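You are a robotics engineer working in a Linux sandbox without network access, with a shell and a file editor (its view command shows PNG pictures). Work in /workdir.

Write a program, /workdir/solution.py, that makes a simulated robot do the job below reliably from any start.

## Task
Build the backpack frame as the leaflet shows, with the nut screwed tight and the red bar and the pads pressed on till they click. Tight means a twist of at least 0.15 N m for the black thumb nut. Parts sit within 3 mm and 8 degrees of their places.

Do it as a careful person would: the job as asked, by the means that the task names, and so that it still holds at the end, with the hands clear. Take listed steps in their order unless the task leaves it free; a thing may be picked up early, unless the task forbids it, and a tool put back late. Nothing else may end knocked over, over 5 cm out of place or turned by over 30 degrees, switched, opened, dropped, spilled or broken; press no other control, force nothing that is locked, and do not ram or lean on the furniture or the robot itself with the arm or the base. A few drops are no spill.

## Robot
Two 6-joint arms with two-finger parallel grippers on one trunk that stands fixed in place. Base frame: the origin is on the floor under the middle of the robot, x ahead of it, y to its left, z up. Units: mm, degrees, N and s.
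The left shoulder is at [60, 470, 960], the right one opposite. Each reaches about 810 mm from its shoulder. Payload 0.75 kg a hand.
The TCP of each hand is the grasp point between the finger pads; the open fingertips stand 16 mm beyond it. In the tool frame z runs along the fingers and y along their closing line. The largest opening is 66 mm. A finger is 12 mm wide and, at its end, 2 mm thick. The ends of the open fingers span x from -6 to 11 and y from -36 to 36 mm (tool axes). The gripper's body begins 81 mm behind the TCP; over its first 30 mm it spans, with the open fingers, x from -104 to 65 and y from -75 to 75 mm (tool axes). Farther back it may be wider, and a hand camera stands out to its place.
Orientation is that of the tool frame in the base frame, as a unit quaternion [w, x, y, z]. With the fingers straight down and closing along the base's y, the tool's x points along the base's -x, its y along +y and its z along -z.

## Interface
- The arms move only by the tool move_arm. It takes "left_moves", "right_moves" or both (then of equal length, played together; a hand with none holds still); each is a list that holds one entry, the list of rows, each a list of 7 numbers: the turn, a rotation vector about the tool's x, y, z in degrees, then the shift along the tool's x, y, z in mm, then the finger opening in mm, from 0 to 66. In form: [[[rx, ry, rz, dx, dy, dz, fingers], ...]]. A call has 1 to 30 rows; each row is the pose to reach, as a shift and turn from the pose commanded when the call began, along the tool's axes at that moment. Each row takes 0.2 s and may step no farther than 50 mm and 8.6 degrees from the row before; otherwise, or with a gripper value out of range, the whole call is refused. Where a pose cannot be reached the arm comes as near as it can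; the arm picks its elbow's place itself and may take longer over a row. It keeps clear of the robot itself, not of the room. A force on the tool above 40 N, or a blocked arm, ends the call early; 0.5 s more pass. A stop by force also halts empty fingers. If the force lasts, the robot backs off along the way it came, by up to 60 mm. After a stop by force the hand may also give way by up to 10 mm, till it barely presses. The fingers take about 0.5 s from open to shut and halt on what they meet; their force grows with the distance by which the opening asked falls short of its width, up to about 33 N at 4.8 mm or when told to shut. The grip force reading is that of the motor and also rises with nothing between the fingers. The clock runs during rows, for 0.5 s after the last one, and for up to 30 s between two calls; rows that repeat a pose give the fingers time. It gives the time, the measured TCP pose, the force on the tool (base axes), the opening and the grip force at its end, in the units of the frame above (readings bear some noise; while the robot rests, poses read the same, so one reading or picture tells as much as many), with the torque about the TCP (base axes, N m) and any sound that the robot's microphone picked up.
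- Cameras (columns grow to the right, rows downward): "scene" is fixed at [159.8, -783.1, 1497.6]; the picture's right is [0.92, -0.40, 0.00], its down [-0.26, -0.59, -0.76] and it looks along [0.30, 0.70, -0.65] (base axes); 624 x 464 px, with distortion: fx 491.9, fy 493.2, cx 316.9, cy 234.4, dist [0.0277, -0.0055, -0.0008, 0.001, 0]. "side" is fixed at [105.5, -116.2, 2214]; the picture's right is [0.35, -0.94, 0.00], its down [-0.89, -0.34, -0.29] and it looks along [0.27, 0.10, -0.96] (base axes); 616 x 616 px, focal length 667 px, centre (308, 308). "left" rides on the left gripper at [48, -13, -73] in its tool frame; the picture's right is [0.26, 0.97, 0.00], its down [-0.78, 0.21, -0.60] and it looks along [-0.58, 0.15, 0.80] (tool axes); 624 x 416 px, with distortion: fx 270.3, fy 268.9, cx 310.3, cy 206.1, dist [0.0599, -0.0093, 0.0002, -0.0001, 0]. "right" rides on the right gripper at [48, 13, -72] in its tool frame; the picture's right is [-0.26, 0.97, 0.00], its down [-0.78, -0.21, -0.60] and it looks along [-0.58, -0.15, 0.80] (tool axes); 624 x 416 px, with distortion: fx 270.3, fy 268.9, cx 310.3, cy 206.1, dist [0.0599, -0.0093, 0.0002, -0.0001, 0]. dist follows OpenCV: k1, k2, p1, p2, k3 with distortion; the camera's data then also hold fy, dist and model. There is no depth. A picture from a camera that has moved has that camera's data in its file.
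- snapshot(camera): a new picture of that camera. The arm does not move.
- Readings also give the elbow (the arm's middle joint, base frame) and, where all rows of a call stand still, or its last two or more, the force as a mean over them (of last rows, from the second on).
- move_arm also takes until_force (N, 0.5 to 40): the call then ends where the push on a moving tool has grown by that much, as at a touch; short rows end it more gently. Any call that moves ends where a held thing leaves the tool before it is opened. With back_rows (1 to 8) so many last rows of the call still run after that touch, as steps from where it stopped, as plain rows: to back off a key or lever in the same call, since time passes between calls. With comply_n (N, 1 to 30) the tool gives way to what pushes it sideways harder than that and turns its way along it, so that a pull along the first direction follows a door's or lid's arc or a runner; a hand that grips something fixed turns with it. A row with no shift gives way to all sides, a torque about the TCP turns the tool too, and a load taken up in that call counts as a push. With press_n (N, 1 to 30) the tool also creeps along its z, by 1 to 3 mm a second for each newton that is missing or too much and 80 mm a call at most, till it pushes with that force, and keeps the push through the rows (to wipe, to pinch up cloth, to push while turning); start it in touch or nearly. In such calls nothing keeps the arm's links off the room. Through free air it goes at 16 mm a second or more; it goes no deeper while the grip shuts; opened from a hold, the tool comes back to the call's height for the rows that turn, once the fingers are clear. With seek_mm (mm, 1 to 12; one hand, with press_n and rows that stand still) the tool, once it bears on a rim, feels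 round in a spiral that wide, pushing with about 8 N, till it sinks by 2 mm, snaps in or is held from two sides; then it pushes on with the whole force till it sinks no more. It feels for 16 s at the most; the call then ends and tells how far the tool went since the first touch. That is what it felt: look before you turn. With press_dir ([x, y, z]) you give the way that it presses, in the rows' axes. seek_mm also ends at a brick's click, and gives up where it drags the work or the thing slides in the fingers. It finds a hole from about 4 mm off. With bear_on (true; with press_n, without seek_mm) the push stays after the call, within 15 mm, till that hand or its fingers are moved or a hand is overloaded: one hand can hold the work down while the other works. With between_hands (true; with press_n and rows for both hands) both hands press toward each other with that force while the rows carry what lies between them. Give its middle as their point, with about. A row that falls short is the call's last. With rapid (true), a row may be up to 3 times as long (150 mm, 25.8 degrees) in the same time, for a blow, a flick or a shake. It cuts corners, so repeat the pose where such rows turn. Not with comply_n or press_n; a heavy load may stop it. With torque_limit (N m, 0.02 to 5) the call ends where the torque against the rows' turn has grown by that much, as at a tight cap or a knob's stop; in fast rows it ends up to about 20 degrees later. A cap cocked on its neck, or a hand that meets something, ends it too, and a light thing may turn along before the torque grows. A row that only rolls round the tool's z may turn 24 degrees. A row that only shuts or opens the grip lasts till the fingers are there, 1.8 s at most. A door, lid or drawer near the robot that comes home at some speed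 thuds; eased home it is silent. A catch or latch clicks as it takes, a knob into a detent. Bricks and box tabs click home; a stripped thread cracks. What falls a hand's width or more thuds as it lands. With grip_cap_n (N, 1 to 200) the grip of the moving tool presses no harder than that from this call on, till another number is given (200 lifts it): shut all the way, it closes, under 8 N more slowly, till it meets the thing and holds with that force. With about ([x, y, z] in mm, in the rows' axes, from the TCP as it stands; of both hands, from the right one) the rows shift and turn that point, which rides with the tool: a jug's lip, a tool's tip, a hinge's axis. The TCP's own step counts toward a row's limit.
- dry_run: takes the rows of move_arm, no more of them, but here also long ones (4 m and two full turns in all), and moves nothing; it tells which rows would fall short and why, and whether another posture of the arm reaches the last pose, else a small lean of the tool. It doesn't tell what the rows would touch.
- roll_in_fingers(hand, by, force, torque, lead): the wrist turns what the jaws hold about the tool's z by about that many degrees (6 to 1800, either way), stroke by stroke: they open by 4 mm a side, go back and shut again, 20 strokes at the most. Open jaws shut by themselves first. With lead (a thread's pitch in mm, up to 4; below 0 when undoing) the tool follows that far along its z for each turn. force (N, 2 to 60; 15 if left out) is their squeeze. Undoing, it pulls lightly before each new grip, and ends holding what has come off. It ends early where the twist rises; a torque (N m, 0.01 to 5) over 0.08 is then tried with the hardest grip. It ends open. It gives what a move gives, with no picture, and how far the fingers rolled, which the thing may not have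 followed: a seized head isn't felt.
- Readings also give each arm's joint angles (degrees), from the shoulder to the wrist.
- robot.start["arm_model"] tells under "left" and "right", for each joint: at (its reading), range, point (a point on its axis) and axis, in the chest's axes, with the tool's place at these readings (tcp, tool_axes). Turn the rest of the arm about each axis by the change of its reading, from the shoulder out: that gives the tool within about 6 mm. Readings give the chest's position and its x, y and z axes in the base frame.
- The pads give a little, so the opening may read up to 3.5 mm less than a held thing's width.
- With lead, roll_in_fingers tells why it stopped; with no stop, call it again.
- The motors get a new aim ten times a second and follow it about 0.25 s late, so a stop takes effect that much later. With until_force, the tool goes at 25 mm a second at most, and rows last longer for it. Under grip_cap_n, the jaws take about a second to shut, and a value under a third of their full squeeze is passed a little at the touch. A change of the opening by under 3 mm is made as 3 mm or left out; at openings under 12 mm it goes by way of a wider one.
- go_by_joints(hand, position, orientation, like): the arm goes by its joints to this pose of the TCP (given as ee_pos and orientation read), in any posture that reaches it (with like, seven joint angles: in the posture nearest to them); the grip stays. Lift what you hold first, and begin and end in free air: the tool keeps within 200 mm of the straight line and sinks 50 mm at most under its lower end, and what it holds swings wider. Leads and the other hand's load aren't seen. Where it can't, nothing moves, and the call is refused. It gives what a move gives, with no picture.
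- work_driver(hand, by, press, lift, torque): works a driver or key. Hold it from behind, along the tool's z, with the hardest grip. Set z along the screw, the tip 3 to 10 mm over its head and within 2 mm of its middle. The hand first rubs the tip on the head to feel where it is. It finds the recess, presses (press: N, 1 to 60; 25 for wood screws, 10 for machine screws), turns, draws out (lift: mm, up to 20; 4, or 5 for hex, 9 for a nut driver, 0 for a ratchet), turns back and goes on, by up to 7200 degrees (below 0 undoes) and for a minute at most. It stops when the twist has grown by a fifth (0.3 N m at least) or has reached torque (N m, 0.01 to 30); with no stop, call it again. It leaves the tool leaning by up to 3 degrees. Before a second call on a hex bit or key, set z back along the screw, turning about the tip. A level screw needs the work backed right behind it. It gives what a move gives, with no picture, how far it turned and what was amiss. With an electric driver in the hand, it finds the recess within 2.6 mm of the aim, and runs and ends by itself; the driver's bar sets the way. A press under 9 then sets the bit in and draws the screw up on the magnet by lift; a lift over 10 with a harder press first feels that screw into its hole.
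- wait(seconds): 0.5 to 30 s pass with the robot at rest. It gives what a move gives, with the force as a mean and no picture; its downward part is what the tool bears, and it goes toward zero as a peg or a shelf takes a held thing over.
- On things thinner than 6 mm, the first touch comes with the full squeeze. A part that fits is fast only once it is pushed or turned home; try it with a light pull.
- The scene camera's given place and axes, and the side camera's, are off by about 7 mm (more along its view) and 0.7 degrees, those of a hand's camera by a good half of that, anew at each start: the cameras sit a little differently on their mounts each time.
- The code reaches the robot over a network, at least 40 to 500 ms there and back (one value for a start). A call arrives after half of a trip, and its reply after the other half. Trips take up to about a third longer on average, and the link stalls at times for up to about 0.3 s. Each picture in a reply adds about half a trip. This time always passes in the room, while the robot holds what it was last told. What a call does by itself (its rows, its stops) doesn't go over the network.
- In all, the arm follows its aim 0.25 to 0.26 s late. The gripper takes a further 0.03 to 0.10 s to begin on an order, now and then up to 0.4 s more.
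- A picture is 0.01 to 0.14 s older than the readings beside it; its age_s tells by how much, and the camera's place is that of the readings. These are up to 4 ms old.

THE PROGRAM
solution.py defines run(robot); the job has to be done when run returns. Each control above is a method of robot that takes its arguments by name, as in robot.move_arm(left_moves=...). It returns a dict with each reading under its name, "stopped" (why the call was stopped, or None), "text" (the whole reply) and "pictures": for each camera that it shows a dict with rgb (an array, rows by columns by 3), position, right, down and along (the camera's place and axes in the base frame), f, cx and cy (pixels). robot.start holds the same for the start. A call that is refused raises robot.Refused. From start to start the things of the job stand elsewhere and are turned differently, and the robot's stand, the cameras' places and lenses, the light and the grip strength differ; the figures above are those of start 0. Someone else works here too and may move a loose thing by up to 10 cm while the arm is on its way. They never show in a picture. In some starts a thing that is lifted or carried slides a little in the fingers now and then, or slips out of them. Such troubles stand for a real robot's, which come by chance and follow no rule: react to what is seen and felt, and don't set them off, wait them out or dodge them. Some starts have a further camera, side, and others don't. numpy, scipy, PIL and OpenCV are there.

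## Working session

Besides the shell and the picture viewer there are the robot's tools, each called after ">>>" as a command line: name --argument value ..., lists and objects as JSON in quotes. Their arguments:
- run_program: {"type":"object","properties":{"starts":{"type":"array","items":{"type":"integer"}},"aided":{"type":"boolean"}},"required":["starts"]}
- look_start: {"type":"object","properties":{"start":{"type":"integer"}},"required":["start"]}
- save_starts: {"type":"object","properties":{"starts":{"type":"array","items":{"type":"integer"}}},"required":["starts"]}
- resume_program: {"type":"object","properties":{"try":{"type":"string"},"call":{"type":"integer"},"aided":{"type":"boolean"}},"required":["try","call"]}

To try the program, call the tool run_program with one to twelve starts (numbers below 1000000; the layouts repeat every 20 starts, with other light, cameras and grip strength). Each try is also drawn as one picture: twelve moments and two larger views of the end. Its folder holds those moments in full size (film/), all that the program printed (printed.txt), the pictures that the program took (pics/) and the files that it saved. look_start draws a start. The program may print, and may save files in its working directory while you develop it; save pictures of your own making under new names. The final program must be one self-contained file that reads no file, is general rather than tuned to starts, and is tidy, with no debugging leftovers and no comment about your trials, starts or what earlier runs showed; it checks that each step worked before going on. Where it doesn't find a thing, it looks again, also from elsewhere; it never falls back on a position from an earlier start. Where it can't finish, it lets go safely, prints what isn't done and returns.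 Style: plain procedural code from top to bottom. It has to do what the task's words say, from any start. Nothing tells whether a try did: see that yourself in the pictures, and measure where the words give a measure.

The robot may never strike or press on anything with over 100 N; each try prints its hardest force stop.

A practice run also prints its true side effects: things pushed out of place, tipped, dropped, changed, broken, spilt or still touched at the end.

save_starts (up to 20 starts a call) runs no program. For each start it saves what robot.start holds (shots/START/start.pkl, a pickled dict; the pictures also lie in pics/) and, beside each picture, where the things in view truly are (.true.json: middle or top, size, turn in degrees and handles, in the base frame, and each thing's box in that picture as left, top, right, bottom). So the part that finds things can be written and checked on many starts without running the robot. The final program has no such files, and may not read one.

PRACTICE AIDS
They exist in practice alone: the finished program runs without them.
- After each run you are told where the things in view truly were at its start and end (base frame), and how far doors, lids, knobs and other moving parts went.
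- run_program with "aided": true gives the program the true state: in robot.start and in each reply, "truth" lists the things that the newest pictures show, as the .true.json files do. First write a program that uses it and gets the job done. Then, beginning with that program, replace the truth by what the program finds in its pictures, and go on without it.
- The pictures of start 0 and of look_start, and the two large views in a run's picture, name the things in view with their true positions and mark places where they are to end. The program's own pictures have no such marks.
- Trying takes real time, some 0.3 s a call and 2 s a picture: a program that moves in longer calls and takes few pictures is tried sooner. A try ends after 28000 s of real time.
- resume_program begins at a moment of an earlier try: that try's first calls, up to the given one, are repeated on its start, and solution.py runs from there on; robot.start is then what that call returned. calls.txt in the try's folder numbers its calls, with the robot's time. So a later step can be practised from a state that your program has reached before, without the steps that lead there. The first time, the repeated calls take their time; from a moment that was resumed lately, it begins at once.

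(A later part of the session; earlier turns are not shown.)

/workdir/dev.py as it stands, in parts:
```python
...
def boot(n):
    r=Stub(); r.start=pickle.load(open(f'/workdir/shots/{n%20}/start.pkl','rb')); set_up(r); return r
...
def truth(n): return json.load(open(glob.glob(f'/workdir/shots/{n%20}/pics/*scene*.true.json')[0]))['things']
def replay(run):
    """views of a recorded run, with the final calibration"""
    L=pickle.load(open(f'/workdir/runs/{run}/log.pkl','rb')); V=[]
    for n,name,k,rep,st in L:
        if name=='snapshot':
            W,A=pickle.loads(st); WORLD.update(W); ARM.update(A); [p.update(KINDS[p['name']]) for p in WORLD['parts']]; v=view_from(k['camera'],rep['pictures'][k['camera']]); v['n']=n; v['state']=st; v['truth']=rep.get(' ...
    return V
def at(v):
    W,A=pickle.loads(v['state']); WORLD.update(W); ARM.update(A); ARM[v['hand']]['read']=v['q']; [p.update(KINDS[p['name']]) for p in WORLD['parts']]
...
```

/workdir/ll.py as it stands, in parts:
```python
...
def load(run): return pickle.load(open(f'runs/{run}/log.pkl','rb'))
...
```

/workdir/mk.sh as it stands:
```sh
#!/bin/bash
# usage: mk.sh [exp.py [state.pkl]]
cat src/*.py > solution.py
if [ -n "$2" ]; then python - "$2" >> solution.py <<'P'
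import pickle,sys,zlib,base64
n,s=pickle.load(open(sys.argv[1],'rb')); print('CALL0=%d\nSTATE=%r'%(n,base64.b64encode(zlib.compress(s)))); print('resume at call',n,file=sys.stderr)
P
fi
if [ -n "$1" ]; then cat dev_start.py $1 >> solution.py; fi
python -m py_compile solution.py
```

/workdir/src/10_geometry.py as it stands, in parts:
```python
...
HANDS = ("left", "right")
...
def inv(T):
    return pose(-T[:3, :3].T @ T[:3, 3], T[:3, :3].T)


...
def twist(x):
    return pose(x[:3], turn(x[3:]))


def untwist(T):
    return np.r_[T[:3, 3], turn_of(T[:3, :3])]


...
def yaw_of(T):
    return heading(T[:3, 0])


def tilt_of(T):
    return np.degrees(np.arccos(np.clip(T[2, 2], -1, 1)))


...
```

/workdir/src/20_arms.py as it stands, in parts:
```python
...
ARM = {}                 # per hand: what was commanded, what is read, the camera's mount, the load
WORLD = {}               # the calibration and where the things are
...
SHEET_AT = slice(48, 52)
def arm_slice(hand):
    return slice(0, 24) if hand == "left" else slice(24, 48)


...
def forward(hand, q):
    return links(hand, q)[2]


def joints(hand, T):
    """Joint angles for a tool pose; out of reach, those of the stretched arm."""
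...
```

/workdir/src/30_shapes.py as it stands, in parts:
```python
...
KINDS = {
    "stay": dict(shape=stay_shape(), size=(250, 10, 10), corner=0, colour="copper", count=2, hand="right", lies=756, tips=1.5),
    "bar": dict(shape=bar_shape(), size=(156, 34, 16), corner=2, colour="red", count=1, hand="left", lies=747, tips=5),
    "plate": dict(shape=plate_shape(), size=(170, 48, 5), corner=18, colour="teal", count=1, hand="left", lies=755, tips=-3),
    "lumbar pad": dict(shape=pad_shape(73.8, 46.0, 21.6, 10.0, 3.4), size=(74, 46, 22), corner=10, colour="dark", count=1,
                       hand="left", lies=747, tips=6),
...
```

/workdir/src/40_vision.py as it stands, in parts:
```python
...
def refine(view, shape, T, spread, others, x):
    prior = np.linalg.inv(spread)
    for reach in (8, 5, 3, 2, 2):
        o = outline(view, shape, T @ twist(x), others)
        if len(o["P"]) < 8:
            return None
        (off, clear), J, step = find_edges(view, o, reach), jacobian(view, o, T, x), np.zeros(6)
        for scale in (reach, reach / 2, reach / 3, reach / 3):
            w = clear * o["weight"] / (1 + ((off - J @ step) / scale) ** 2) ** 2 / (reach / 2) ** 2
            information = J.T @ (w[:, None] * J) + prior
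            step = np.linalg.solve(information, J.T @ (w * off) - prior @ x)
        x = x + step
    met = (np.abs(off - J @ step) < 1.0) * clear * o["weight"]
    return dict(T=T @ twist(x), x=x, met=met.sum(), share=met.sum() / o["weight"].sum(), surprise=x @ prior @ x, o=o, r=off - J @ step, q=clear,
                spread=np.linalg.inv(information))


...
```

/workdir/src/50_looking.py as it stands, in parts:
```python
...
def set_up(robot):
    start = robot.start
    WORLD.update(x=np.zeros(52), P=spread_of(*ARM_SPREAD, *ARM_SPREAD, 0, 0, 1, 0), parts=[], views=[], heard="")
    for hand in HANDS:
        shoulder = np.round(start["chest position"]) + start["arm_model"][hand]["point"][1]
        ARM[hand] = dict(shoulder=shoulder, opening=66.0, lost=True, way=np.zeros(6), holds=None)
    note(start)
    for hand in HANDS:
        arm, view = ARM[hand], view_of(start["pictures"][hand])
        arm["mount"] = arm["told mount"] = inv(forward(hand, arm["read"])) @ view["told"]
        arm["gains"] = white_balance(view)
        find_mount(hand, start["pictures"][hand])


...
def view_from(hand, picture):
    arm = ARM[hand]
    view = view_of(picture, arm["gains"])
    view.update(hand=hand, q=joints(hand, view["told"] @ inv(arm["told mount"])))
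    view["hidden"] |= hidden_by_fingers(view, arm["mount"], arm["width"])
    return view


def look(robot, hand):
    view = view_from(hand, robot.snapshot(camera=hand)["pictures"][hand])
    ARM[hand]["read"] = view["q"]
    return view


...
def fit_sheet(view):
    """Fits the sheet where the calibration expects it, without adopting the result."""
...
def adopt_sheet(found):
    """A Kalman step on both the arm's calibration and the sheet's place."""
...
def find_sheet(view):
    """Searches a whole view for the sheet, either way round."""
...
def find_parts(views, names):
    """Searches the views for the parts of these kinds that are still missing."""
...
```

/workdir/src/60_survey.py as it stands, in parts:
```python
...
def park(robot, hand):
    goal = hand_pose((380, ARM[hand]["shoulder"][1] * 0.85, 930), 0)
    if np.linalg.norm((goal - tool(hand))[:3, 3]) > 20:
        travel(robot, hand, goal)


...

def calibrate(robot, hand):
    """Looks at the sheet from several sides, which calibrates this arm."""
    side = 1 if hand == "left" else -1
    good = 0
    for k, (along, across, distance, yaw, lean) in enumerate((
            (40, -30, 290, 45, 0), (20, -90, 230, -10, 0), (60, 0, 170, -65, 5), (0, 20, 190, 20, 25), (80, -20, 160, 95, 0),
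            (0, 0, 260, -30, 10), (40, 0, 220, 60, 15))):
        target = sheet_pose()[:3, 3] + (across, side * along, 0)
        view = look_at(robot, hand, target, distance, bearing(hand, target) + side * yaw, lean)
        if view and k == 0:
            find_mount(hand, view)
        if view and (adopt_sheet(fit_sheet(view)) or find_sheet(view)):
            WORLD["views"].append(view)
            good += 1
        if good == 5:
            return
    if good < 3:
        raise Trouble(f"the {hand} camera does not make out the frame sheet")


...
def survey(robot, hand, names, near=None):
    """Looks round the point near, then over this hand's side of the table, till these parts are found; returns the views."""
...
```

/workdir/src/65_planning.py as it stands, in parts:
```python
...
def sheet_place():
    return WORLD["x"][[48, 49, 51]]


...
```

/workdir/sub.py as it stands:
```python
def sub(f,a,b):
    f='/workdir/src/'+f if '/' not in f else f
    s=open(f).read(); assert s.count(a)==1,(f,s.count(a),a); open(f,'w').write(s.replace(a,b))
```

View /workdir/runs/022_start0/film.png

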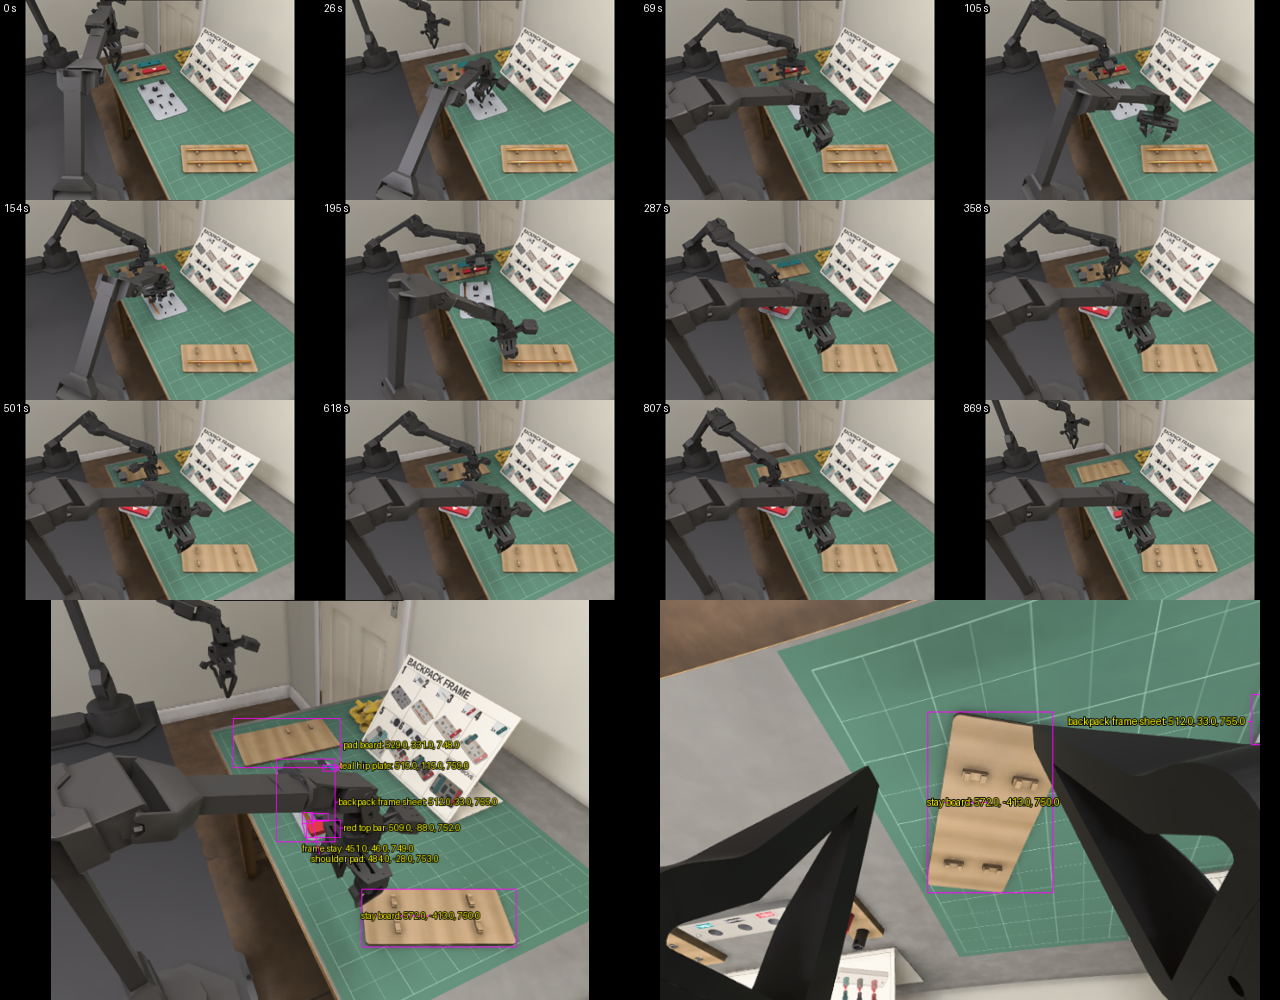

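```bash
cd /workdir && cat > t.py <<'E'
exec(open('dev.py').read())
boot(0)
V=replay('022_start0')
for v in V:
    W,A=pickle.loads(v['state']); h=v['hand']; q=A[h]['read']; at(v)
    d=forward(h,v['q'])[:3,3]-forward(h,q)[:3,3]
    if np.linalg.norm(d)>0.4: print(v['n'],h,'d',d,'dq',v['q']-q,'q',q.round(0), 'cmd-read',A[h]['command']-v['q'])
E
python t.py
```

```text
7 right d [ 0.06  0.64  0.47] dq [ 0.08  0.10 -0.27 -0.13  0.10  0.03] q [53.00 61.00 31.00 -2.00 83.00 -7.00] cmd-read [ 0.01 -0.77 -0.08  0.34 -0.29 -0.35]
9 right d [-0.30  0.67  0.38] dq [ 0.11 -0.16  0.27 -0.15 -0.27  0.04] q [ 45.00  72.00  22.00  -2.00  76.00 -61.00] cmd-read [-0.00 -0.37 -0.96  0.16  0.07 -0.19]
11 right d [-0.01  0.41  0.43] dq [ 0.07 -0.01 -0.04 -0.17 -0.02  0.14] q [47.00 62.00 42.00 -3.00 51.00 23.00] cmd-read [ 0.05 -2.49  0.13  0.19 -0.41  0.25]
13 right d [-0.44  0.13  0.17] dq [ 0.06 -0.00 -0.03 -0.06  0.11  0.07] q [44.00 70.00 27.00 -2.00 79.00 98.00] cmd-read [-0.08 -0.69 -0.34  0.01 -0.22  0.09]
15 right d [ 0.05 -0.04  1.24] dq [ 0.04 -0.17  0.08 -0.12 -0.08 -0.09] q [24.00 54.00 32.00 -2.00 94.00 25.00] cmd-read [-0.11 -1.93 -1.01  0.10  0.35 -0.32]
17 right d [-0.52  0.14  0.26] dq [ 0.07 -0.10  0.10 -0.06 -0.02  0.01] q [28.00 32.00 70.00 -2.00 79.00 29.00] cmd-read [-0.02 -1.68 -0.28  0.24 -0.23  0.01]
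21 right d [-0.16  0.26  0.28] dq [ 0.04 -0.13  0.14  0.00 -0.17  0.08] q [ 21.00  27.00  77.00  -3.00  76.00 -48.00] cmd-read [-0.12  0.04 -1.21  0.08  0.56 -0.34]
24 left d [ 0.35 -0.29  0.33] dq [ 0.01  0.05 -0.15 -0.02 -0.00  0.07] q [-45.00  57.00  28.00   0.00  91.00 -47.00] cmd-read [-0.03 -0.42 -0.79  0.06  0.08 -0.18]
26 left d [-1.28  0.21 -0.12] dq [-0.08 -0.17  0.33 -0.01 -0.04 -0.01] q [-49.00  56.00  40.00   2.00  83.00   8.00] cmd-read [-0.13 -0.10 -0.62  0.15  0.28  0.06]
28 left d [-1.93  0.91 -0.18] dq [-0.07 -0.57  1.14  0.06 -0.50 -0.13] q [-41.00  65.00  35.00   2.00  75.00  62.00] cmd-read [ 0.20  0.25 -2.22 -0.12  0.63  0.31]
30 left d [-0.21 -0.42  0.66] dq [-0.01 -0.03 -0.08 -0.17  0.11  0.16] q [-43.00  52.00  62.00   2.00  41.00 -21.00] cmd-read [-0.20 -2.06 -0.23  0.13 -0.06 -0.40]
32 left d [ 1.16  0.91  0.21] dq [ 0.10 -0.15  0.26  0.14 -0.34  0.03] q [-39.00  63.00  40.00   2.00  77.00 -95.00] cmd-read [ 0.09 -0.19 -1.20  0.02  0.54 -0.39]
34 left d [ 0.43 -0.14  0.47] dq [ 0.04  0.04 -0.16 -0.10  0.05  0.02] q [-17.00  45.00  48.00   2.00  87.00 -18.00] cmd-read [-0.01 -2.15 -0.62 -0.03 -0.04  0.28]
40 left d [-1.41  0.83  0.07] dq [ 0.10 -0.26  0.35 -0.07 -0.05  0.17] q [-13.00  21.00  85.00   2.00  73.00  56.00] cmd-read [ 0.15  0.05 -1.28 -0.04  0.30  0.16]
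46 right d [ 0.04  0.32  0.28] dq [ 0.09 -0.06  0.05 -0.15 -0.09  0.09] q [ 18.00  42.00  78.00  -2.00  60.00 -26.00] cmd-read [-0.00 -0.19 -0.99  0.13  0.44 -0.27]
57 right d [-0.33  0.66  0.19] dq [ 0.13 -0.11  0.16 -0.00 -0.27  0.11] q [ 22.00  42.00  90.00  26.00  44.00 -85.00] cmd-read [-0.22 -0.18 -0.15  0.32 -0.03 -0.15]
59 left d [-1.94  0.81 -0.11] dq [-0.05 -0.34  0.66 -0.01 -0.25 -0.12] q [-37.00  54.00  61.00   2.00  65.00  52.00] cmd-read [ 0.15 -0.58 -0.65 -0.01 -0.07  0.15]
62 left d [-1.88  0.73 -0.33] dq [-0.05 -0.35  0.74 -0.03 -0.39 -0.12] q [-37.00  54.00  61.00   2.00  65.00  52.00] cmd-read [ 0.14 -0.62 -0.66 -0.00 -0.06  0.15]
64 left d [-1.80  0.65 -0.34] dq [-0.05 -0.31  0.66 -0.04 -0.33 -0.13] q [-37.00  54.00  61.00   2.00  65.00  52.00] cmd-read [ 0.14 -0.65 -0.64 -0.00 -0.07  0.15]
66 left d [-1.62  0.98 -0.26] dq [-0.01 -0.31  0.65 -0.03 -0.29 -0.09] q [-37.00  54.00  61.00   2.00  65.00  52.00] cmd-read [ 0.10 -0.67 -0.64 -0.01 -0.09  0.11]
70 right d [-0.15  0.76  0.32] dq [ 0.08 -0.08  0.11 -0.00 -0.25 -0.05] q [ 42.00  56.00  57.00  15.00  56.00 -54.00] cmd-read [ 0.00 -2.10 -0.44  0.13 -0.05 -0.12]
75 left d [-2.05  0.72  0.03] dq [-0.06 -0.32  0.60 -0.06 -0.19 -0.05] q [-39.00  52.00  66.00   2.00  61.00  50.00] cmd-read [ 0.31 -0.10 -0.36 -0.15 -0.21  0.20]
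83 left d [-1.91  1.32 -0.06] dq [-0.04 -0.36  0.69  0.12 -0.21 -0.05] q [-35.00  51.00  63.00   2.00  65.00  74.00] cmd-read [ 0.14 -1.76 -1.14 -0.17  0.14  0.29]
89 right d [ 0.20  0.56  0.18] dq [ 0.06 -0.02 -0.00  0.01 -0.07 -0.05] q [ 12.00  36.00  89.00  -3.00  55.00 -31.00] cmd-read [ 0.13 -0.06 -0.84  0.02  0.23 -0.18]
98 right d [-0.22  0.51 -0.05] dq [ 0.10 -0.08  0.23  0.21 -0.42 -0.14] q [ 24.00  40.00  95.00  28.00  34.00 -67.00] cmd-read [-0.07 -0.20 -0.24 -0.08  0.10  0.14]
100 left d [-1.76  1.12 -0.12] dq [-0.03 -0.77  1.55  0.10 -0.70 -0.07] q [-32.00  71.00  25.00   2.00  77.00  77.00] cmd-read [-0.06 -1.19 -1.38 -0.12  0.31  0.12]
103 left d [-1.68  1.25 -0.37] dq [ 0.01 -0.68  1.40  0.03 -0.60 -0.00] q [-33.00  71.00  26.00   2.00  77.00  76.00] cmd-read [-0.04 -1.08 -1.47 -0.11  0.37  0.13]
105 left d [-1.80  0.91  0.06] dq [-0.03 -0.78  1.51  0.04 -0.68 -0.04] q [-33.00  71.00  25.00   2.00  77.00  76.00] cmd-read [-0.01 -1.04 -1.41 -0.12  0.35  0.15]
107 left d [-1.76  0.98 -0.02] dq [-0.02 -0.84  1.66  0.04 -0.81 -0.03] q [-33.00  71.00  25.00   2.00  77.00  76.00] cmd-read [-0.01 -0.97 -1.46 -0.12  0.38  0.14]
111 right d [-0.09  0.93  0.75] dq [ 0.14 -0.17  0.22 -0.22 -0.36  0.18] q [ 39.00  64.00  42.00   9.00  59.00 -34.00] cmd-read [-0.00 -2.27 -0.81  0.08  0.42  0.33]
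115 left d [-1.81  1.32 -0.41] dq [-0.05 -0.31  0.68  0.15 -0.27 -0.15] q [-35.00  52.00  65.00   2.00  62.00  73.00] cmd-read [-0.03  0.13 -0.80 -0.16  0.24  0.27]
123 left d [-1.64  1.86 -0.16] dq [ 0.01 -0.38  0.75  0.20 -0.27 -0.04] q [-32.00  52.00  62.00   2.00  65.00 107.00] cmd-read [-0.02 -1.67 -1.40 -0.03  0.50 -0.21]
131 left d [ 0.38 -0.35  0.43] dq [ 0.02  0.05 -0.19 -0.12  0.09  0.08] q [-19.00  63.00  43.00   2.00  72.00 -17.00] cmd-read [ 0.04 -2.19 -1.21 -0.02  0.47  0.01]
133 left d [-1.10 -0.39 -0.21] dq [-0.11  0.02  0.00 -0.03  0.05 -0.18] q [-59.00  64.00  43.00   2.00  73.00 -11.00] cmd-read [ 0.14 -0.17 -1.50  0.11  0.54  0.13]
135 left d [-0.85 -0.12 -0.24] dq [-0.06  0.03 -0.00 -0.07  0.08  0.03] q [-59.00  67.00  43.00   2.00  69.00 -11.00] cmd-read [ 0.18 -0.31 -0.34  0.44 -0.02 -0.29]
156 left d [-1.33 -0.17 -0.46] dq [-0.09 -0.31  0.70 -0.02 -0.47 -0.03] q [-37.00  66.00  39.00  -1.00  74.00  11.00] cmd-read [ 0.22 -0.11 -0.72  0.28  0.11  0.21]
159 left d [-0.47  0.27 -0.15] dq [-0.04 -0.23  0.48  0.10 -0.34 -0.04] q [-37.00  68.00  39.00  -2.00  74.00  12.00] cmd-read [ 0.12 -0.46 -0.47 -0.02 -0.14  0.16]
161 left d [-1.22 -0.45  0.14] dq [-0.08 -0.14  0.26 -0.08 -0.05 -0.01] q [-37.00  69.00  40.00  -1.00  71.00  12.00] cmd-read [ 0.30 -0.16 -0.61 -0.29  0.09  0.29]
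170 left d [-1.02 -0.00  0.27] dq [-0.06 -0.26  0.45 -0.01 -0.19 -0.02] q [-37.00  66.00  37.00  -1.00  78.00  11.00] cmd-read [ 0.21 -2.31 -0.91  0.14  0.10 -0.01]
173 left d [-0.58 -0.23 -0.04] dq [-0.05 -0.03  0.07 -0.01  0.02 -0.02] q [-24.00  44.00  83.00   2.00  52.00   5.00] cmd-read [-0.13 -0.02 -0.36  0.07  0.09 -0.12]
180 left d [-0.46 -0.39 -0.13] dq [-0.06 -0.07  0.16 -0.01 -0.16 -0.14] q [-23.00  43.00  83.00   2.00  54.00   6.00] cmd-read [ 0.12 -1.89 -0.99 -0.10  0.22 -0.14]
182 left d [ 1.16  1.62  0.16] dq [ 0.14 -0.25  0.46  0.18 -0.44  0.08] q [ -38.00   65.00   41.00    2.00   74.00 -121.00] cmd-read [-0.32 -0.34 -1.21 -0.13  0.33 -0.59]
184 left d [ 1.22  1.71  0.16] dq [ 0.17 -0.14  0.25  0.14 -0.23  0.05] q [ -38.00   66.00   42.00    2.00   71.00 -121.00] cmd-read [-0.03 -0.09 -0.74  0.14  0.44 -0.34]
193 left d [ 0.96  1.53  0.18] dq [ 0.14 -0.13  0.22  0.12 -0.17  0.07] q [ -38.00   66.00   43.00    2.00   70.00 -120.00] cmd-read [-0.06 -0.27 -0.86 -0.14  0.57 -0.49]
204 left d [ 1.14  1.48  0.14] dq [ 0.16 -0.19  0.35  0.11 -0.35  0.12] q [ -38.00   67.00   42.00    2.00   72.00 -120.00] cmd-read [-0.07 -0.66 -0.54 -0.15  0.05 -0.10]
215 left d [ 1.05  1.74  0.08] dq [ 0.12 -0.21  0.40  0.27 -0.35  0.08] q [ -38.00   66.00   43.00    2.00   71.00 -120.00] cmd-read [-0.08 -0.33 -0.93 -0.14  0.37 -0.29]
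225 left d [ 0.98  1.72 -0.00] dq [ 0.12 -0.19  0.38  0.23 -0.32  0.10] q [ -38.00   67.00   43.00    2.00   71.00 -120.00] cmd-read [-0.02 -0.46 -1.08 -0.10  0.52 -0.32]
235 left d [ 1.27  1.81  0.10] dq [ 0.17 -0.21  0.40  0.16 -0.39  0.16] q [ -38.00   66.00   43.00    2.00   70.00 -120.00] cmd-read [-0.04 -0.38 -0.91 -0.23  0.27 -0.40]
245 left d [ 1.08  1.69 -0.02] dq [ 0.16 -0.19  0.38  0.14 -0.36  0.16] q [ -38.00   67.00   43.00    2.00   70.00 -120.00] cmd-read [-0.01 -0.61 -0.68 -0.15  0.16 -0.14]
255 left d [ 1.10  1.91 -0.20] dq [ 0.15 -0.14  0.32  0.22 -0.28  0.04] q [ -38.00   67.00   43.00    2.00   70.00 -120.00] cmd-read [ 0.01 -0.53 -0.85 -0.25  0.55 -0.09]
278 left d [ 0.97  1.51 -0.01] dq [ 0.15 -0.16  0.33  0.11 -0.31  0.15] q [ -38.00   67.00   43.00    2.00   70.00 -120.00] cmd-read [ 0.01 -0.50 -0.73 -0.07  0.38 -0.46]
292 left d [ 1.05  1.80  0.12] dq [ 0.15 -0.28  0.55  0.19 -0.49  0.11] q [ -38.00   67.00   43.00    2.00   70.00 -120.00] cmd-read [ 0.01 -0.61 -0.50 -0.11  0.23 -0.41]
306 left d [-1.80  0.87 -0.13] dq [-0.09 -0.19  0.37  0.20 -0.04 -0.27] q [-29.00  31.00 105.00   2.00  43.00  75.00] cmd-read [ 0.21  0.17 -0.55  0.13  0.01  0.16]
311 left d [-1.76  0.94 -0.05] dq [-0.01 -0.22  0.39  0.03 -0.07 -0.01] q [-29.00  31.00 105.00   2.00  44.00  74.00] cmd-read [ 0.11 -1.32 -1.42  0.03  0.50 -0.12]
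313 left d [-1.25 -0.39  0.01] dq [-0.11 -0.11  0.21 -0.02 -0.05 -0.13] q [-45.00  61.00  48.00   2.00  70.00   4.00] cmd-read [ 0.09 -0.17 -1.41  0.20  0.31 -0.29]
317 left d [-1.12 -0.24 -0.26] dq [-0.07 -0.09  0.23 -0.07 -0.10 -0.10] q [-44.00  63.00  51.00   2.00  64.00   6.00] cmd-read [ 0.31 -0.35 -0.37  0.04  0.11  0.08]
327 left d [-1.81  0.67 -0.40] dq [-0.02 -0.17  0.42  0.16 -0.17 -0.07] q [-13.00  37.00  96.00   2.00  47.00  79.00] cmd-read [-0.25 -0.14 -0.38 -0.02  0.11  0.11]
334 left d [-1.90  0.86  0.95] dq [ 0.00 -0.36  0.40  0.14  0.06 -0.12] q [-13.00  36.00  95.00   2.00  48.00  80.00] cmd-read [ 0.10 -1.55 -1.37 -0.03  0.47  0.16]
336 left d [-1.61  1.95 -0.09] dq [-0.05 -0.69  1.37  0.12 -0.64 -0.12] q [-53.00  67.00  38.00   1.00  76.00  88.00] cmd-read [ 0.21  0.04 -2.03 -0.32  0.82  0.45]
339 left d [-1.71  2.09 -0.25] dq [-0.05 -0.60  1.26  0.13 -0.53 -0.14] q [-52.00  69.00  39.00   1.00  72.00  89.00] cmd-read [ 0.35  0.44 -1.90 -0.41  0.92  0.35]
348 left d [-1.18  2.21 -0.21] dq [ 0.01 -0.49  1.03  0.10 -0.36 -0.04] q [-52.00  69.00  39.00   0.00  71.00  89.00] cmd-read [ 0.32  0.06 -1.66 -0.31  0.82  0.29]
351 left d [-1.69  2.04 -0.06] dq [-0.04 -0.56  1.14  0.10 -0.40 -0.14] q [-52.00  70.00  39.00   0.00  72.00  89.00] cmd-read [ 0.33  0.07 -1.30 -0.49  0.57  0.41]
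361 left d [-1.90  0.49 -0.24] dq [-0.00 -0.18  0.37  0.03 -0.12  0.08] q [-12.00  23.00 120.00  -7.00  31.00  68.00] cmd-read [ 0.17  0.02 -0.51  0.23  0.28 -0.27]
369 left d [-1.21  0.21 -0.02] dq [-0.07 -0.16  0.24  0.18 -0.07 -0.23] q [-14.00  19.00 124.00   1.00  26.00  59.00] cmd-read [ 0.29 -1.21 -1.15 -0.17  0.36  0.48]
373 left d [-1.52  2.08 -0.07] dq [-0.03 -0.40  0.78  0.10 -0.23 -0.03] q [-53.00  55.00  59.00   2.00  67.00  88.00] cmd-read [ 0.41 -0.17 -1.47 -0.41  0.17  0.28]
378 left d [-1.94  2.12 -0.04] dq [-0.07 -0.43  0.88  0.12 -0.28 -0.07] q [-52.00  59.00  59.00   1.00  65.00  89.00] cmd-read [ 0.36 -0.04 -1.02 -0.38  0.46  0.29]
383 left d [-1.90  2.34 -0.15] dq [-0.04 -0.42  0.88  0.10 -0.25 -0.10] q [-52.00  59.00  58.00   1.00  66.00  89.00] cmd-read [ 0.38  0.26 -1.35 -0.55  0.62  0.39]
388 left d [-1.84  2.06 -0.35] dq [-0.07 -0.35  0.78  0.14 -0.21 -0.21] q [-52.00  60.00  58.00   0.00  66.00  90.00] cmd-read [ 0.25 -0.04 -0.94 -0.26  0.32  0.12]
399 left d [-1.67  2.03 -0.10] dq [ 0.04 -0.34  0.68  0.17 -0.17 -0.11] q [-31.00  53.00  64.00   2.00  62.00 109.00] cmd-read [-0.09  0.05 -0.92 -0.41  0.54  0.19]
408 left d [-1.74  0.63  0.04] dq [-0.08 -0.28  0.52  0.03 -0.18 -0.13] q [-39.00  49.00  67.00   2.00  63.00  51.00] cmd-read [ 0.08 -1.61 -1.84  0.08  0.73  0.03]
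```

```bash
cd /workdir && cat > t.py <<'E'
exec(open('dev.py').read())
from scipy.optimize import least_squares
boot(0)
L=pickle.load(open('runs/022_start0/log.pkl','rb')); print(L[0][3].keys()); print(L[0][3]['text'][:600]); print({k:v for k,v in L[0][3]['pictures']['right'].items() if k!='rgb'})
V=replay('022_start0')
for hand in HANDS:
    D=[]
    for v in V:
        W,A=pickle.loads(v['state']); h=v['hand']; q=A[h]['read']; at(v)
        if h==hand: D.append((forward(h,q),v['told'],v['n']))
    M0=ARM[hand]['told mount']
    def res(x): return np.array([untwist(inv(twist(x[:6])@F@M0@twist(x[6:]))@C)*[1,1,1,3,3,3] for F,C,n in D])
    r=least_squares(lambda x:res(x).ravel(),np.zeros(12),loss='soft_l1',f_scale=0.2)
    print(hand,r.x,'rms',res(r.x).std(0),'max',np.abs(res(r.x)).max(0))
E
python t.py
```

```text
dict_keys(['stopped', 'text', 'taken', 'truth', 'pictures'])
taken
{'position': array([ 383.20,  -50.30, 1019.00]), 'right': array([ 0.21,  0.97,  0.12]), 'down': array([ 0.69, -0.24,  0.69]), 'along': array([ 0.69, -0.06, -0.72]), 'f': 270.3, 'cx': 310.3, 'cy': 206.1, 'fy': 268.9, 'dist': array([ 0.06, -0.01,  0.00, -0.00,  0.00]), 'model': 'radial', 'age_s': 0.099}
left [ 0.57  1.89  0.32  0.04 -0.07 -0.01 -1.36 -0.39  0.97  0.05 -0.10 -0.08] rms [ 0.19  0.23  0.18  0.16  0.15  0.15] max [ 0.71  0.58  0.76  0.32  0.33  0.33]
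right [ 0.72  0.58  0.14  0.03 -0.08  0.02  0.01 -0.09  0.54 -0.05 -0.05 -0.09] rms [ 0.15  0.27  0.19  0.17  0.18  0.15] max [ 0.34  0.64  0.55  0.35  0.30  0.34]
```

```bash
cd /workdir && python - <<'E'
from sub import sub
sub('50_looking.py','''        arm["mount"] = arm["told mount"] = inv(forward(hand, arm["read"])) @ view["told"]''','''        arm["mount"] = arm["told mount"] = inv(forward(hand, arm["read"])) @ view["told"]''')
sub('50_looking.py','''    view.update(hand=hand, q=joints(hand, view["told"] @ inv(arm["told mount"])))
''','''    view.update(hand=hand, q=arm["read"])
''')
sub('50_looking.py','''    view = view_from(hand, robot.snapshot(camera=hand)["pictures"][hand])
    ARM[hand]["read"] = view["q"]
    return view
''','''    return view_from(hand, robot.snapshot(camera=hand)["pictures"][hand])
''')
E
cat > t.py <<'E'
exec(open('dev.py').read())
r=boot(0)
V=replay('022_start0')
for variant in (0,1):
    boot(0)
    M={h:ARM[h]['told mount'] for h in HANDS}
    any(find_sheet(view_from(hand, r.start["pictures"][hand])) for hand in ("right", "left"))
    for hand in ('right','left'):
        vs=[dict(v) for v in V if v['n']<=40 and v['hand']==hand]
        for v in vs:
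            v.pop('levels',None)
            if variant==0: v['q']=joints(hand,v['told']@inv(M[hand]))
        ARM[hand]['mount']=pickle.loads(vs[-1]['state'])[1][hand]['mount']
        for v in vs[:5]:
            f=fit_sheet(v); print(v['n'],adopt_sheet(f),f['x'],'%.1f'%f['surprise'])
        find_parts(vs,[n for n in KINDS if KINDS[n]['hand']==hand])
        print(WORLD['x'][SHEET_AT],WORLD['x'][arm_slice(hand)])
    for p in WORLD['parts']: print(p['name'],p['pose'][:3,3],round(yaw_of(p['pose']),1),round(tilt_of(p['pose']),1))
for t in truth(0): print(t['name'],t['centre'],t.get('yaw'),t.get('tilt'))
E
python t.py
```

```text
5 True [-13.09   1.62  -0.64  -0.35   0.34   0.05] 3.9
7 True [-0.74 -0.96  0.16  0.10  0.07  0.08] 2.7
9 True [-0.35 -0.60 -0.05 -0.10 -0.08 -0.03] 1.8
11 True [ 0.44 -0.38 -0.19  0.03 -0.04  0.01] 1.1
13 True [ 0.07 -0.46 -0.05 -0.04  0.01  0.01] 0.4
[534.59  16.64 743.15 -91.78] [-2.53 -0.25  0.17  2.32 -0.26 -3.25  0.00  0.01  0.04  0.15  0.07  0.00  0.38 -0.67 -0.61  0.04 -0.12  0.00  0.24  0.10  0.03 -0.08  0.05 -0.02]
24 True [-14.94  -8.29   0.99   1.39   1.02   2.64] 4.1
26 True [-0.47 -1.31 -0.19  0.06  0.02 -0.01] 2.6
28 True [-2.54 -0.64  0.03  0.21 -0.02  0.05] 6.4
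30 True [ 0.83  1.27  0.58 -0.04 -0.09  0.01] 3.4
32 True [ 0.03  1.33  0.26  0.15  0.05 -0.04] 4.1
[519.47  29.68 743.60 -90.13] [ 0.50 -0.12  0.14 -1.60  0.70  1.28  0.00 -0.02 -0.03  0.18 -0.01  0.00  2.20 -0.03 -1.76 -0.20  0.26  0.00  0.34  0.78  0.03 -0.07 -0.02  0.01]
stay [ 574.12 -394.67  755.58] 154.3 0.1
stay [ 545.65 -446.94  757.14] 154.1 0.4
bar [ 590.07  286.40  747.67] -3.7 1.6
plate [ 590.63  371.87  755.38] 176.4 0.5
lumbar pad [ 385.97  297.14  747.33] 75.5 0.5
shoulder pad [ 457.49  383.20  747.57] 86.4 2.7
shoulder pad [ 374.63  394.15  746.65] 105.8 14.1
nut [ 477.91  293.13  747.82] -0.1 1.6
5 True [-13.37   1.32  -0.46  -0.46   0.47  -0.01] 3.6
7 True [ 0.18 -1.13 -0.65  0.05 -0.08  0.07] 2.6
9 True [-0.28 -0.35 -0.03 -0.10 -0.04 -0.05] 1.1
11 True [ 0.49 -0.46 -0.36  0.05 -0.14  0.06] 3.0
13 True [-0.13 -0.15  0.07 -0.02  0.02  0.04] 0.3
[534.47  16.79 743.15 -91.66] [-2.46 -0.12  0.24  2.23 -0.30 -3.34  0.00 -0.01  0.03  0.13 -0.12  0.00  0.39 -0.67 -0.62  0.02 -0.01  0.00  0.08 -0.02  0.04  0.03  0.05 -0.02]
24 True [-15.46  -8.70   0.55   1.33   1.10   2.57] 4.1
26 True [ 0.43  0.72  0.51  0.23 -0.13  0.02] 1.0
28 True [-1.48 -0.16  0.11  0.13  0.11 -0.06] 2.3
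30 True [-0.43 -0.08  0.23  0.01 -0.05 -0.03] 1.0
32 True [ 0.02 -0.23 -0.06 -0.08  0.06 -0.05] 0.7
[519.86  28.53 743.37 -90.02] [ 0.38  0.12 -0.32 -1.60  0.76  1.06  0.00 -0.00 -0.02 -0.04  0.05  0.00  1.90  1.00 -0.58 -0.10  0.09  0.00  0.00 -0.02  0.04  0.15 -0.04  0.01]
stay [ 569.60 -392.68  755.81] 154.5 0.4
stay [ 545.60 -447.18  756.69] 154.2 0.4
bar [ 591.03  285.56  748.12] -3.6 1.4
plate [ 591.44  371.10  755.89] 176.5 0.3
lumbar pad [ 387.12  295.32  748.63] 75.6 0.9
shoulder pad [ 459.41  381.89  749.07] 86.5 2.6
shoulder pad [ 376.55  392.58  747.95] 106.4 13.9
nut [ 480.70  291.63  748.42] 0.0 0.2
frame stay [585.0, -385.0, 761.0] 66.0 90
frame stay [560.0, -440.0, 761.0] 66.0 90
teal hip plate [591.0, 372.0, 758.0] -94.0 0
red top bar [591.0, 287.0, 756.0] -94.0 0
black thumb nut [480.0, 293.0, 754.0] 68.0 0
shoulder pad [460.0, 384.0, 757.0] -94.0 0
shoulder pad [374.0, 395.0, 756.0] 106.0 19
lumbar pad [387.0, 297.0, 759.0] -14.0 0
pad board [528.0, 331.0, 748.0] -94.0 0
backpack frame sheet [520.0, 30.0, 755.0] -90.0 0
```

```bash
cd /workdir && python - <<'E'
from sub import sub
sub('60_survey.py','''        calibrate(robot, hand)
        WORLD["home"] = WORLD["x"][[48, 49, 51]]
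        WORLD["views"] += survey(robot, hand, [name for name in KINDS if KINDS[name]["hand"] == hand])
        if hand == "right":
            park(robot, hand)
''','''        calibrate(robot, hand)
        park(robot, hand)
    WORLD["home"] = sheet_place()
    for hand in HANDS:
        WORLD["views"] += survey(robot, hand, [name for name in KINDS if KINDS[name]["hand"] == hand])
        park(robot, hand)
''')
E
./mk.sh none.py
```

```text
(no output)
```

>>> run_program --starts '[4,14,18]' --aided true

```text
start 4: the program ran to its end; ended at 493 s after 284 calls; force stops 0; side effects: none; picture: runs/023_start4/film.png
truly, at the start (base frame, mm): frame stay middle [575.0, -406.0, 761.0], turned 115.0 degrees; frame stay middle [600.0, -460.0, 761.0], turned 115.0 degrees; teal hip plate middle [580.0, 300.0, 758.0], turned -90.0 degrees; red top bar middle [585.0, 215.0, 756.0], turned -90.0 degrees; black thumb nut middle [468.0, 193.0, 754.0], turned 90.0 degrees; shoulder pad middle [449.0, 335.0, 757.0], turned 113.0 degrees; shoulder pad middle [355.0, 360.0, 754.0], turned -53.0 degrees; lumbar pad middle [373.0, 142.0, 756.0], turned -175.0 degrees; pad board middle [520.0, 255.0, 748.0], turned -90.0 degrees; backpack frame sheet middle [520.0, -20.0, 755.0], turned -90.0 degrees
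truly, at the end (base frame, mm): frame stay middle [310.0, -45.0, 749.0], turned 166.0 degrees; frame stay middle [431.0, -74.0, 749.0], turned 167.0 degrees; teal hip plate middle [387.0, 9.0, 759.0], turned -104.0 degrees; red top bar middle [340.0, -189.0, 752.0], turned -104.0 degrees; black thumb nut middle [439.0, 99.0, 746.0], turned 176.0 degrees; shoulder pad middle [449.0, 335.0, 757.0], turned 113.0 degrees; shoulder pad middle [355.0, 360.0, 754.0], turned -53.0 degrees; lumbar pad middle [373.0, 142.0, 756.0], turned -175.0 degrees; pad board middle [520.0, 255.0, 748.0], turned -90.0 degrees; stay board middle [588.0, -433.0, 750.0], turned -65.0 degrees; backpack frame sheet middle [368.0, -71.0, 755.0], turned -103.0 degrees
held True 36 0.87 [-0.2 -0.1  0.3 -0.0 -0.4 -0.0] X [-0.1 -0.4 18.0] [-1.3  1.4] w 24.4 | [389, 9, 799]/-175/1
   247 sheet False 28 1.00 [ 0.0 -0.7 -0.1  0.0 -0.0 -0.1] -> [ 369.5  -71.8  743.4 -103.4] [368, -71, 755]/-103/0
Trying again: the sheet is not where it was
  search sheet
   249 sheet True 167 0.92 [-0.0 -0.1 -0.0 -0.0  0.0 -0.1] -> [ 369.5  -71.8  743.4 -103.4] [368, -71, 755]/-103/0
   251 held True 36 0.87 [ 0.0  0.0 -0.1  0.1  0.3 -0.0] X [-0.1 -0.3 18.1] [-1.6  1.3] w 24.4 | [388, 9, 797]/-176/1
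   253 sheet False 28 1.00 [ 0.2 -0.3 -0.1  0.0 -0.0 -0.0] -> [ 369.5  -71.8  743.4 -103.4] [368, -71, 755]/-103/0
Trying again: the sheet is not where it was
  search sheet
   255 sheet True 160 0.88 [ 0.1 -0.1 -0.1 -0.0 -0.0  0.0] -> [ 369.5  -71.8  743.4 -103.4] [368, -71, 755]/-103/0
   257 held True 33 0.81 [ 0.1  0.0 -0.1  0.1  0.1 -0.0] X [-0.2 -0.3 18.2] [-1.6  1.3] w 24.4 | [387, 9, 794]/-176/0
   259 sheet False 28 1.00 [-0.0 -0.6 -0.0 -0.0 -0.0 -0.1] -> [ 369.5  -71.8  743.4 -103.4] [368, -71, 755]/-103/0
Trying again: the sheet is not where it was
  search sheet
   261 sheet True 160 0.87 [-0.1  0.1 -0.0 -0.0  0.0  0.0] -> [ 369.6  -71.8  743.4 -103.4] [368, -71, 755]/-103/0
   263 held True 35 0.84 [-0.0 -0.0  0.0 -0.2 -0.0 -0.0] X [-0.1 -0.3 18.2] [-1.6  1.5] w 24.4 | [387, 9, 796]/-175/1
   265 sheet False 29 1.00 [ 0.3 -0.4 -0.1  0.0 -0.0 -0.0] -> [ 369.6  -71.8  743.4 -103.4] [368, -71, 755]/-103/0
Trying again: the sheet is not where it was
  search sheet
   267 sheet True 169 0.92 [-0.7  0.1 -0.0 -0.0  0.0  0.1] -> [ 369.8  -71.4  743.4 -103.3] [368, -71, 755]/-103/0
   269 held True 36 0.88 [-0.0 -0.0  0.0 -0.1 -0.2 -0.0] X [-0.1 -0.3 18.1] [-1.3  1.5] w 24.4 | [389, 9, 798]/-175/1
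   271 sheet False 28 1.00 [ 0.2 -0.4 -0.1  0.0 -0.0 -0.1] -> [ 369.8  -71.4  743.4 -103.3] [368, -71, 755]/-103/0
Trying again: the sheet is not where it was
  search sheet
   273 sheet True 158 0.87 [ 0.0 -0.4 -0.0 -0.0  0.0 -0.0] -> [ 369.5  -71.4  743.4 -103.3] [368, -71, 755]/-103/0
   275 held True 36 0.88 [ 0.1  0.1 -0.2  0.4  0.4 -0.0] X [-0.2 -0.2 18.3] [-1.7  1.1] w 24.2 | [386, 11, 790]/-176/0
   277 sheet False 28 1.00 [ 0.6 -0.4 -0.1  0.0 -0.0 -0.1] -> [ 369.5  -71.4  743.4 -103.3] [368, -71, 755]/-103/0
Trying again: the sheet is not where it was
Stopped, as a step failed again and again. Not done: nut, lumbar pad, shoulder pad, shoulder pad.
   281 release [-180.7   29.7   -1.0]/163.0/2.0
  laid down nut [ 440.0   98.0  740.4]/60.0/0.0

start 14: the program ran to its end; ended at 981 s after 523 calls; force stops 0; side effects: none; picture: runs/023_start14/film.png
truly, at the start (base frame, mm): frame stay middle [569.0, -334.0, 761.0], turned 75.0 degrees; frame stay middle [554.0, -392.0, 761.0], turned 75.0 degrees; teal hip plate middle [630.0, 350.0, 758.0], turned -90.0 degrees; red top bar middle [524.0, 283.0, 756.0], turned 92.0 degrees; black thumb nut middle [626.0, 211.0, 752.0], turned 82.0 degrees; shoulder pad middle [498.0, 353.0, 757.0], turned -90.0 degrees; shoulder pad middle [497.0, 432.0, 749.0], turned -15.0 degrees; lumbar pad middle [417.0, 210.0, 757.0], turned -105.0 degrees; pad board middle [570.0, 305.0, 748.0], turned -90.0 degrees; backpack frame sheet middle [570.0, 30.0, 755.0], turned -90.0 degrees
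truly, at the end (base frame, mm): frame stay middle [497.0, 38.0, 749.0], turned 176.0 degrees; frame stay middle [622.0, 29.0, 749.0], turned 176.0 degrees; teal hip plate middle [565.0, 105.0, 759.0], turned -95.0 degrees; red top bar middle [550.0, -99.0, 752.0], turned -94.0 degrees; black thumb nut middle [564.0, 105.0, 768.0], turned 151.0 degrees; shoulder pad middle [581.0, -41.0, 753.0], turned 86.0 degrees; shoulder pad middle [527.0, -37.0, 753.0], turned 86.0 degrees; lumbar pad middle [560.0, 41.0, 755.0], turned -94.0 degrees; stay board middle [561.0, -364.0, 750.0], turned -105.0 degrees; pad board middle [570.0, 305.0, 748.0], turned -90.0 degrees; backpack frame sheet middle [559.0, 23.0, 755.0], turned -94.0 degrees
 True 63 0.81 [-0.2  0.1  0.1  1.1  2.5 -0.6] X [ 2.6 -0.1 20.2] [ 1.3  1.0] w 31.1 | [407, 20, 763]/15/1 [497, 432, 749]/-15/0
      off [-0.2  0.2 10.9  1.0  2.6 -0.6]
   461 lowered [-0.4  0.5  2.7  0.0 -0.1 -0.3] F [-1.9  1.7  6.2] q5 -70
   < 462 move_arm ['heard: snap'] w 31.1 66.1
   462 release [ 62.2  27.3   0.7]/-0.2/0.3
==== shoulder pad
checkpoint job7 464 t 869.0
   467 again shoulder pad 77 0.99 [ 0.8 -1.0 -1.5 -0.6 -0.7 -0.4] 2.0 [ 490.0  433.8  741.2]/165.8/2.1 | [407, 20, 753]/15/0 [497, 432, 749]/-15/0
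   471 grip miss [ 2.6  1.6  0.2] open 48 lean 0 w 31.1 q5 6
   473 held True 70 0.92 [ 0.7 -0.0 -1.9  1.1  0.5  0.2] X [  1.6   0.0  21.0] [-0.5  1.1] w 31.1 | [407, 20, 753]/15/0 [495, 433, 797]/-14/0
   475 sheet True 110 0.99 [-0.3  0.2 -0.2  0.0 -0.1  0.1] -> [ 457.5   63.1  742.9 -164.7] [460, 62, 755]/-165/0
   475 held True 59 0.78 [ 0.4  0.3  1.2  0.2 -1.9 -0.1] X [ 2.0 -0.3 19.9] [-2.4  1.3] w 31.1 | [407, 20, 753]/15/0 [391, 71, 800]/15/1
      off [ 4.0  1.1 48.9  0.1 -2.1 -0.3]
   482 sheet True 57 0.98 [ 0.2  0.0 -0.1  0.0 -0.0 -0.2] -> [ 457.4   63.0  742.9 -164.8] [460, 62, 755]/-165/0
   482 held True 62 0.79 [-0.8 -0.1 -1.0 -0.4  4.4  0.0] X [ 1.2 -0.2 20.9] [ 2.0  1.0] w 31.1 | [407, 20, 753]/15/0 [395, 73, 762]/15/3
      off [-1.5 -0.4 10.1 -0.5  4.6  0.2]
   485 sheet True 60 0.99 [ 0.0  0.1 -0.0  0.0 -0.0  0.1] -> [ 457.4   63.0  742.9 -164.8] [460, 62, 755]/-165/0
   485 held True 65 0.84 [-0.0 -0.1 -0.5 -0.1 -0.2 -0.2] X [ 1.2 -0.1 21.4] [ 1.8  0.9] w 31.1 | [407, 20, 753]/15/0 [393, 72, 762]/15/2
      off [ 0.5 -0.1  9.6 -0.1 -0.1 -0.3]
   490 lowered [-0.2 -0.0  1.8 -0.1  0.1 -0.1] F [-1.6  1.8  6.4] q5 -68
   < 491 move_arm ['heard: snap'] w 31.1 66.1
   491 release [ 62.2 -26.9  -0.2]/-0.1/0.2
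checkpoint job8 493 t 921.7
  slide [ 457.4   63.0 -164.8] [567.4  33.0 -89.8] 16
   497 sheet True 125 0.93 [-0.2  0.3  0.1 -0.0 -0.0  0.0] -> [ 457.8   62.8  742.9 -164.8] [460, 62, 755]/-165/0
   504 grip miss [ 1.1 -0.1  0.1] open 32 lean 0 w 19.3 q5 118
   509 sheet True 132 0.99 [ 0.4 -0.6  0.2  0.0 -0.0 -0.3] -> [ 512.6   18.5  743.0 -116.5] [515, 17, 755]/-117/0
  slide [ 512.6   18.5 -116.5] [562.6  28.5 -91.5] 6
   512 sheet True 218 0.90 [ 0.1 -0.1 -0.2 -0.0  0.0 -0.0] -> [ 512.5   18.4  743.0 -116.5] [515, 17, 755]/-117/0
   517 grip miss [ 0.7  1.5  0.3] open 32 lean 0 w 19.3 q5 79
   522 sheet True 219 0.95 [ 0.2  0.4 -0.1 -0.0  0.0 -0.3] -> [556.1  24.7 743.0 -93.4] [559, 23, 755]/-94/0
The frame is built.

start 18: the program ran to its end; ended at 125 s after 64 calls; force stops 0; side effects: none; picture: runs/023_start18/film.png
truly, at the start (base frame, mm): frame stay middle [491.0, -273.0, 761.0], turned 106.0 degrees; frame stay middle [507.0, -331.0, 761.0], turned 106.0 degrees; teal hip plate middle [580.0, 450.0, 758.0], turned -90.0 degrees; red top bar middle [585.0, 365.0, 756.0], turned -90.0 degrees; black thumb nut middle [471.0, 309.0, 752.0], turned 166.0 degrees; shoulder pad middle [448.0, 453.0, 757.0], turned -90.0 degrees; shoulder pad middle [385.0, 453.0, 757.0], turned -90.0 degrees; lumbar pad middle [382.0, 297.0, 756.0], turned 171.0 degrees; pad board middle [520.0, 405.0, 748.0], turned -90.0 degrees; backpack frame sheet middle [520.0, 130.0, 755.0], turned -90.0 degrees; stay board middle [499.0, -303.0, 750.0], turned -74.0 degrees
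truly, at the end (base frame, mm): frame stay middle [491.0, -273.0, 761.0], turned 106.0 degrees; frame stay middle [507.0, -331.0, 761.0], turned 106.0 degrees; teal hip plate middle [580.0, 450.0, 758.0], turned -90.0 degrees; red top bar middle [585.0, 365.0, 756.0], turned -90.0 degrees; black thumb nut middle [471.0, 309.0, 752.0], turned 166.0 degrees; shoulder pad middle [448.0, 453.0, 757.0], turned -90.0 degrees; shoulder pad middle [385.0, 453.0, 757.0], turned -90.0 degrees; lumbar pad middle [382.0, 297.0, 756.0], turned 171.0 degrees; pad board middle [520.0, 405.0, 748.0], turned -90.0 degrees; stay board middle [499.0, -303.0, 750.0], turned -74.0 degrees; backpack frame sheet middle [453.0, 93.0, 755.0], turned -104.0 degrees; teal cord lock barrel middle [660.0, -595.0, 764.0], turned -90.0 degrees; red cord lock barrel middle [720.0, -595.0, 764.0], turned -90.0 degrees; barrel block middle [720.0, -595.0, 746.0], turned -90.0 degrees
  survey left 4 
     bar [ 581.6  366.4  747.0]/0.1/1.7 0.90 
     plate [ 576.0  451.5  756.2]/0.1/0.7 0.98 
     lumbar pad [ 378.1  299.7  747.8]/80.9/8.4 0.82 
     shoulder pad [ 444.0  454.6  748.1]/90.1/1.9 0.92 
     shoulder pad [ 381.0  454.5  748.4]/90.0/1.7 0.74 
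     nut [ 467.7  312.8  744.9]/0.2/28.3 0.83
  survey right 4 
     stay [ 487.1 -272.7  755.3]/16.0/0.4 0.97 
     stay [ 503.2 -330.0  756.2]/15.6/0.6 0.97
==== stay
checkpoint job0 43 t 85.6
  slide [516.9 131.1 -90.0] [ 446.9   91.1 -105.0] 8
   46 sheet True 355 0.96 [ 0.1  0.0 -0.1 -0.0  0.1  0.0] -> [516.9 130.8 743.8 -90.0] [520, 130, 755]/-90/0
   50 grip miss [ 0.2  0.1  0.4] open 32 lean 0 w 19.4 q5 57
   55 sheet True 352 1.00 [-0.7 -0.1 -0.4 -0.1  0.1 -0.1] -> [ 450.0   93.4  743.8 -104.0] [453, 93, 755]/-104/0
   59 again stay 96 0.86 [ 0.8 -0.3 -0.1 -0.0 -0.2 -0.1] 0.8 [ 487.9 -272.7  755.2]/15.9/0.3 | [491, -273, 761]/106/90 [507, -331, 761]/106/90
   61 again stay 119 0.91 [-0.1  0.9  0.3  0.0 -0.5  0.1] 0.9 [ 487.6 -271.9  755.5]/16.0/0.2 | [491, -273, 761]/106/90 [507, -331, 761]/106/90
Stopped, as a stay is out of reach. Not done: stay, stay, bar, plate, nut, lumbar pad, shoulder pad, shoulder pad.
```

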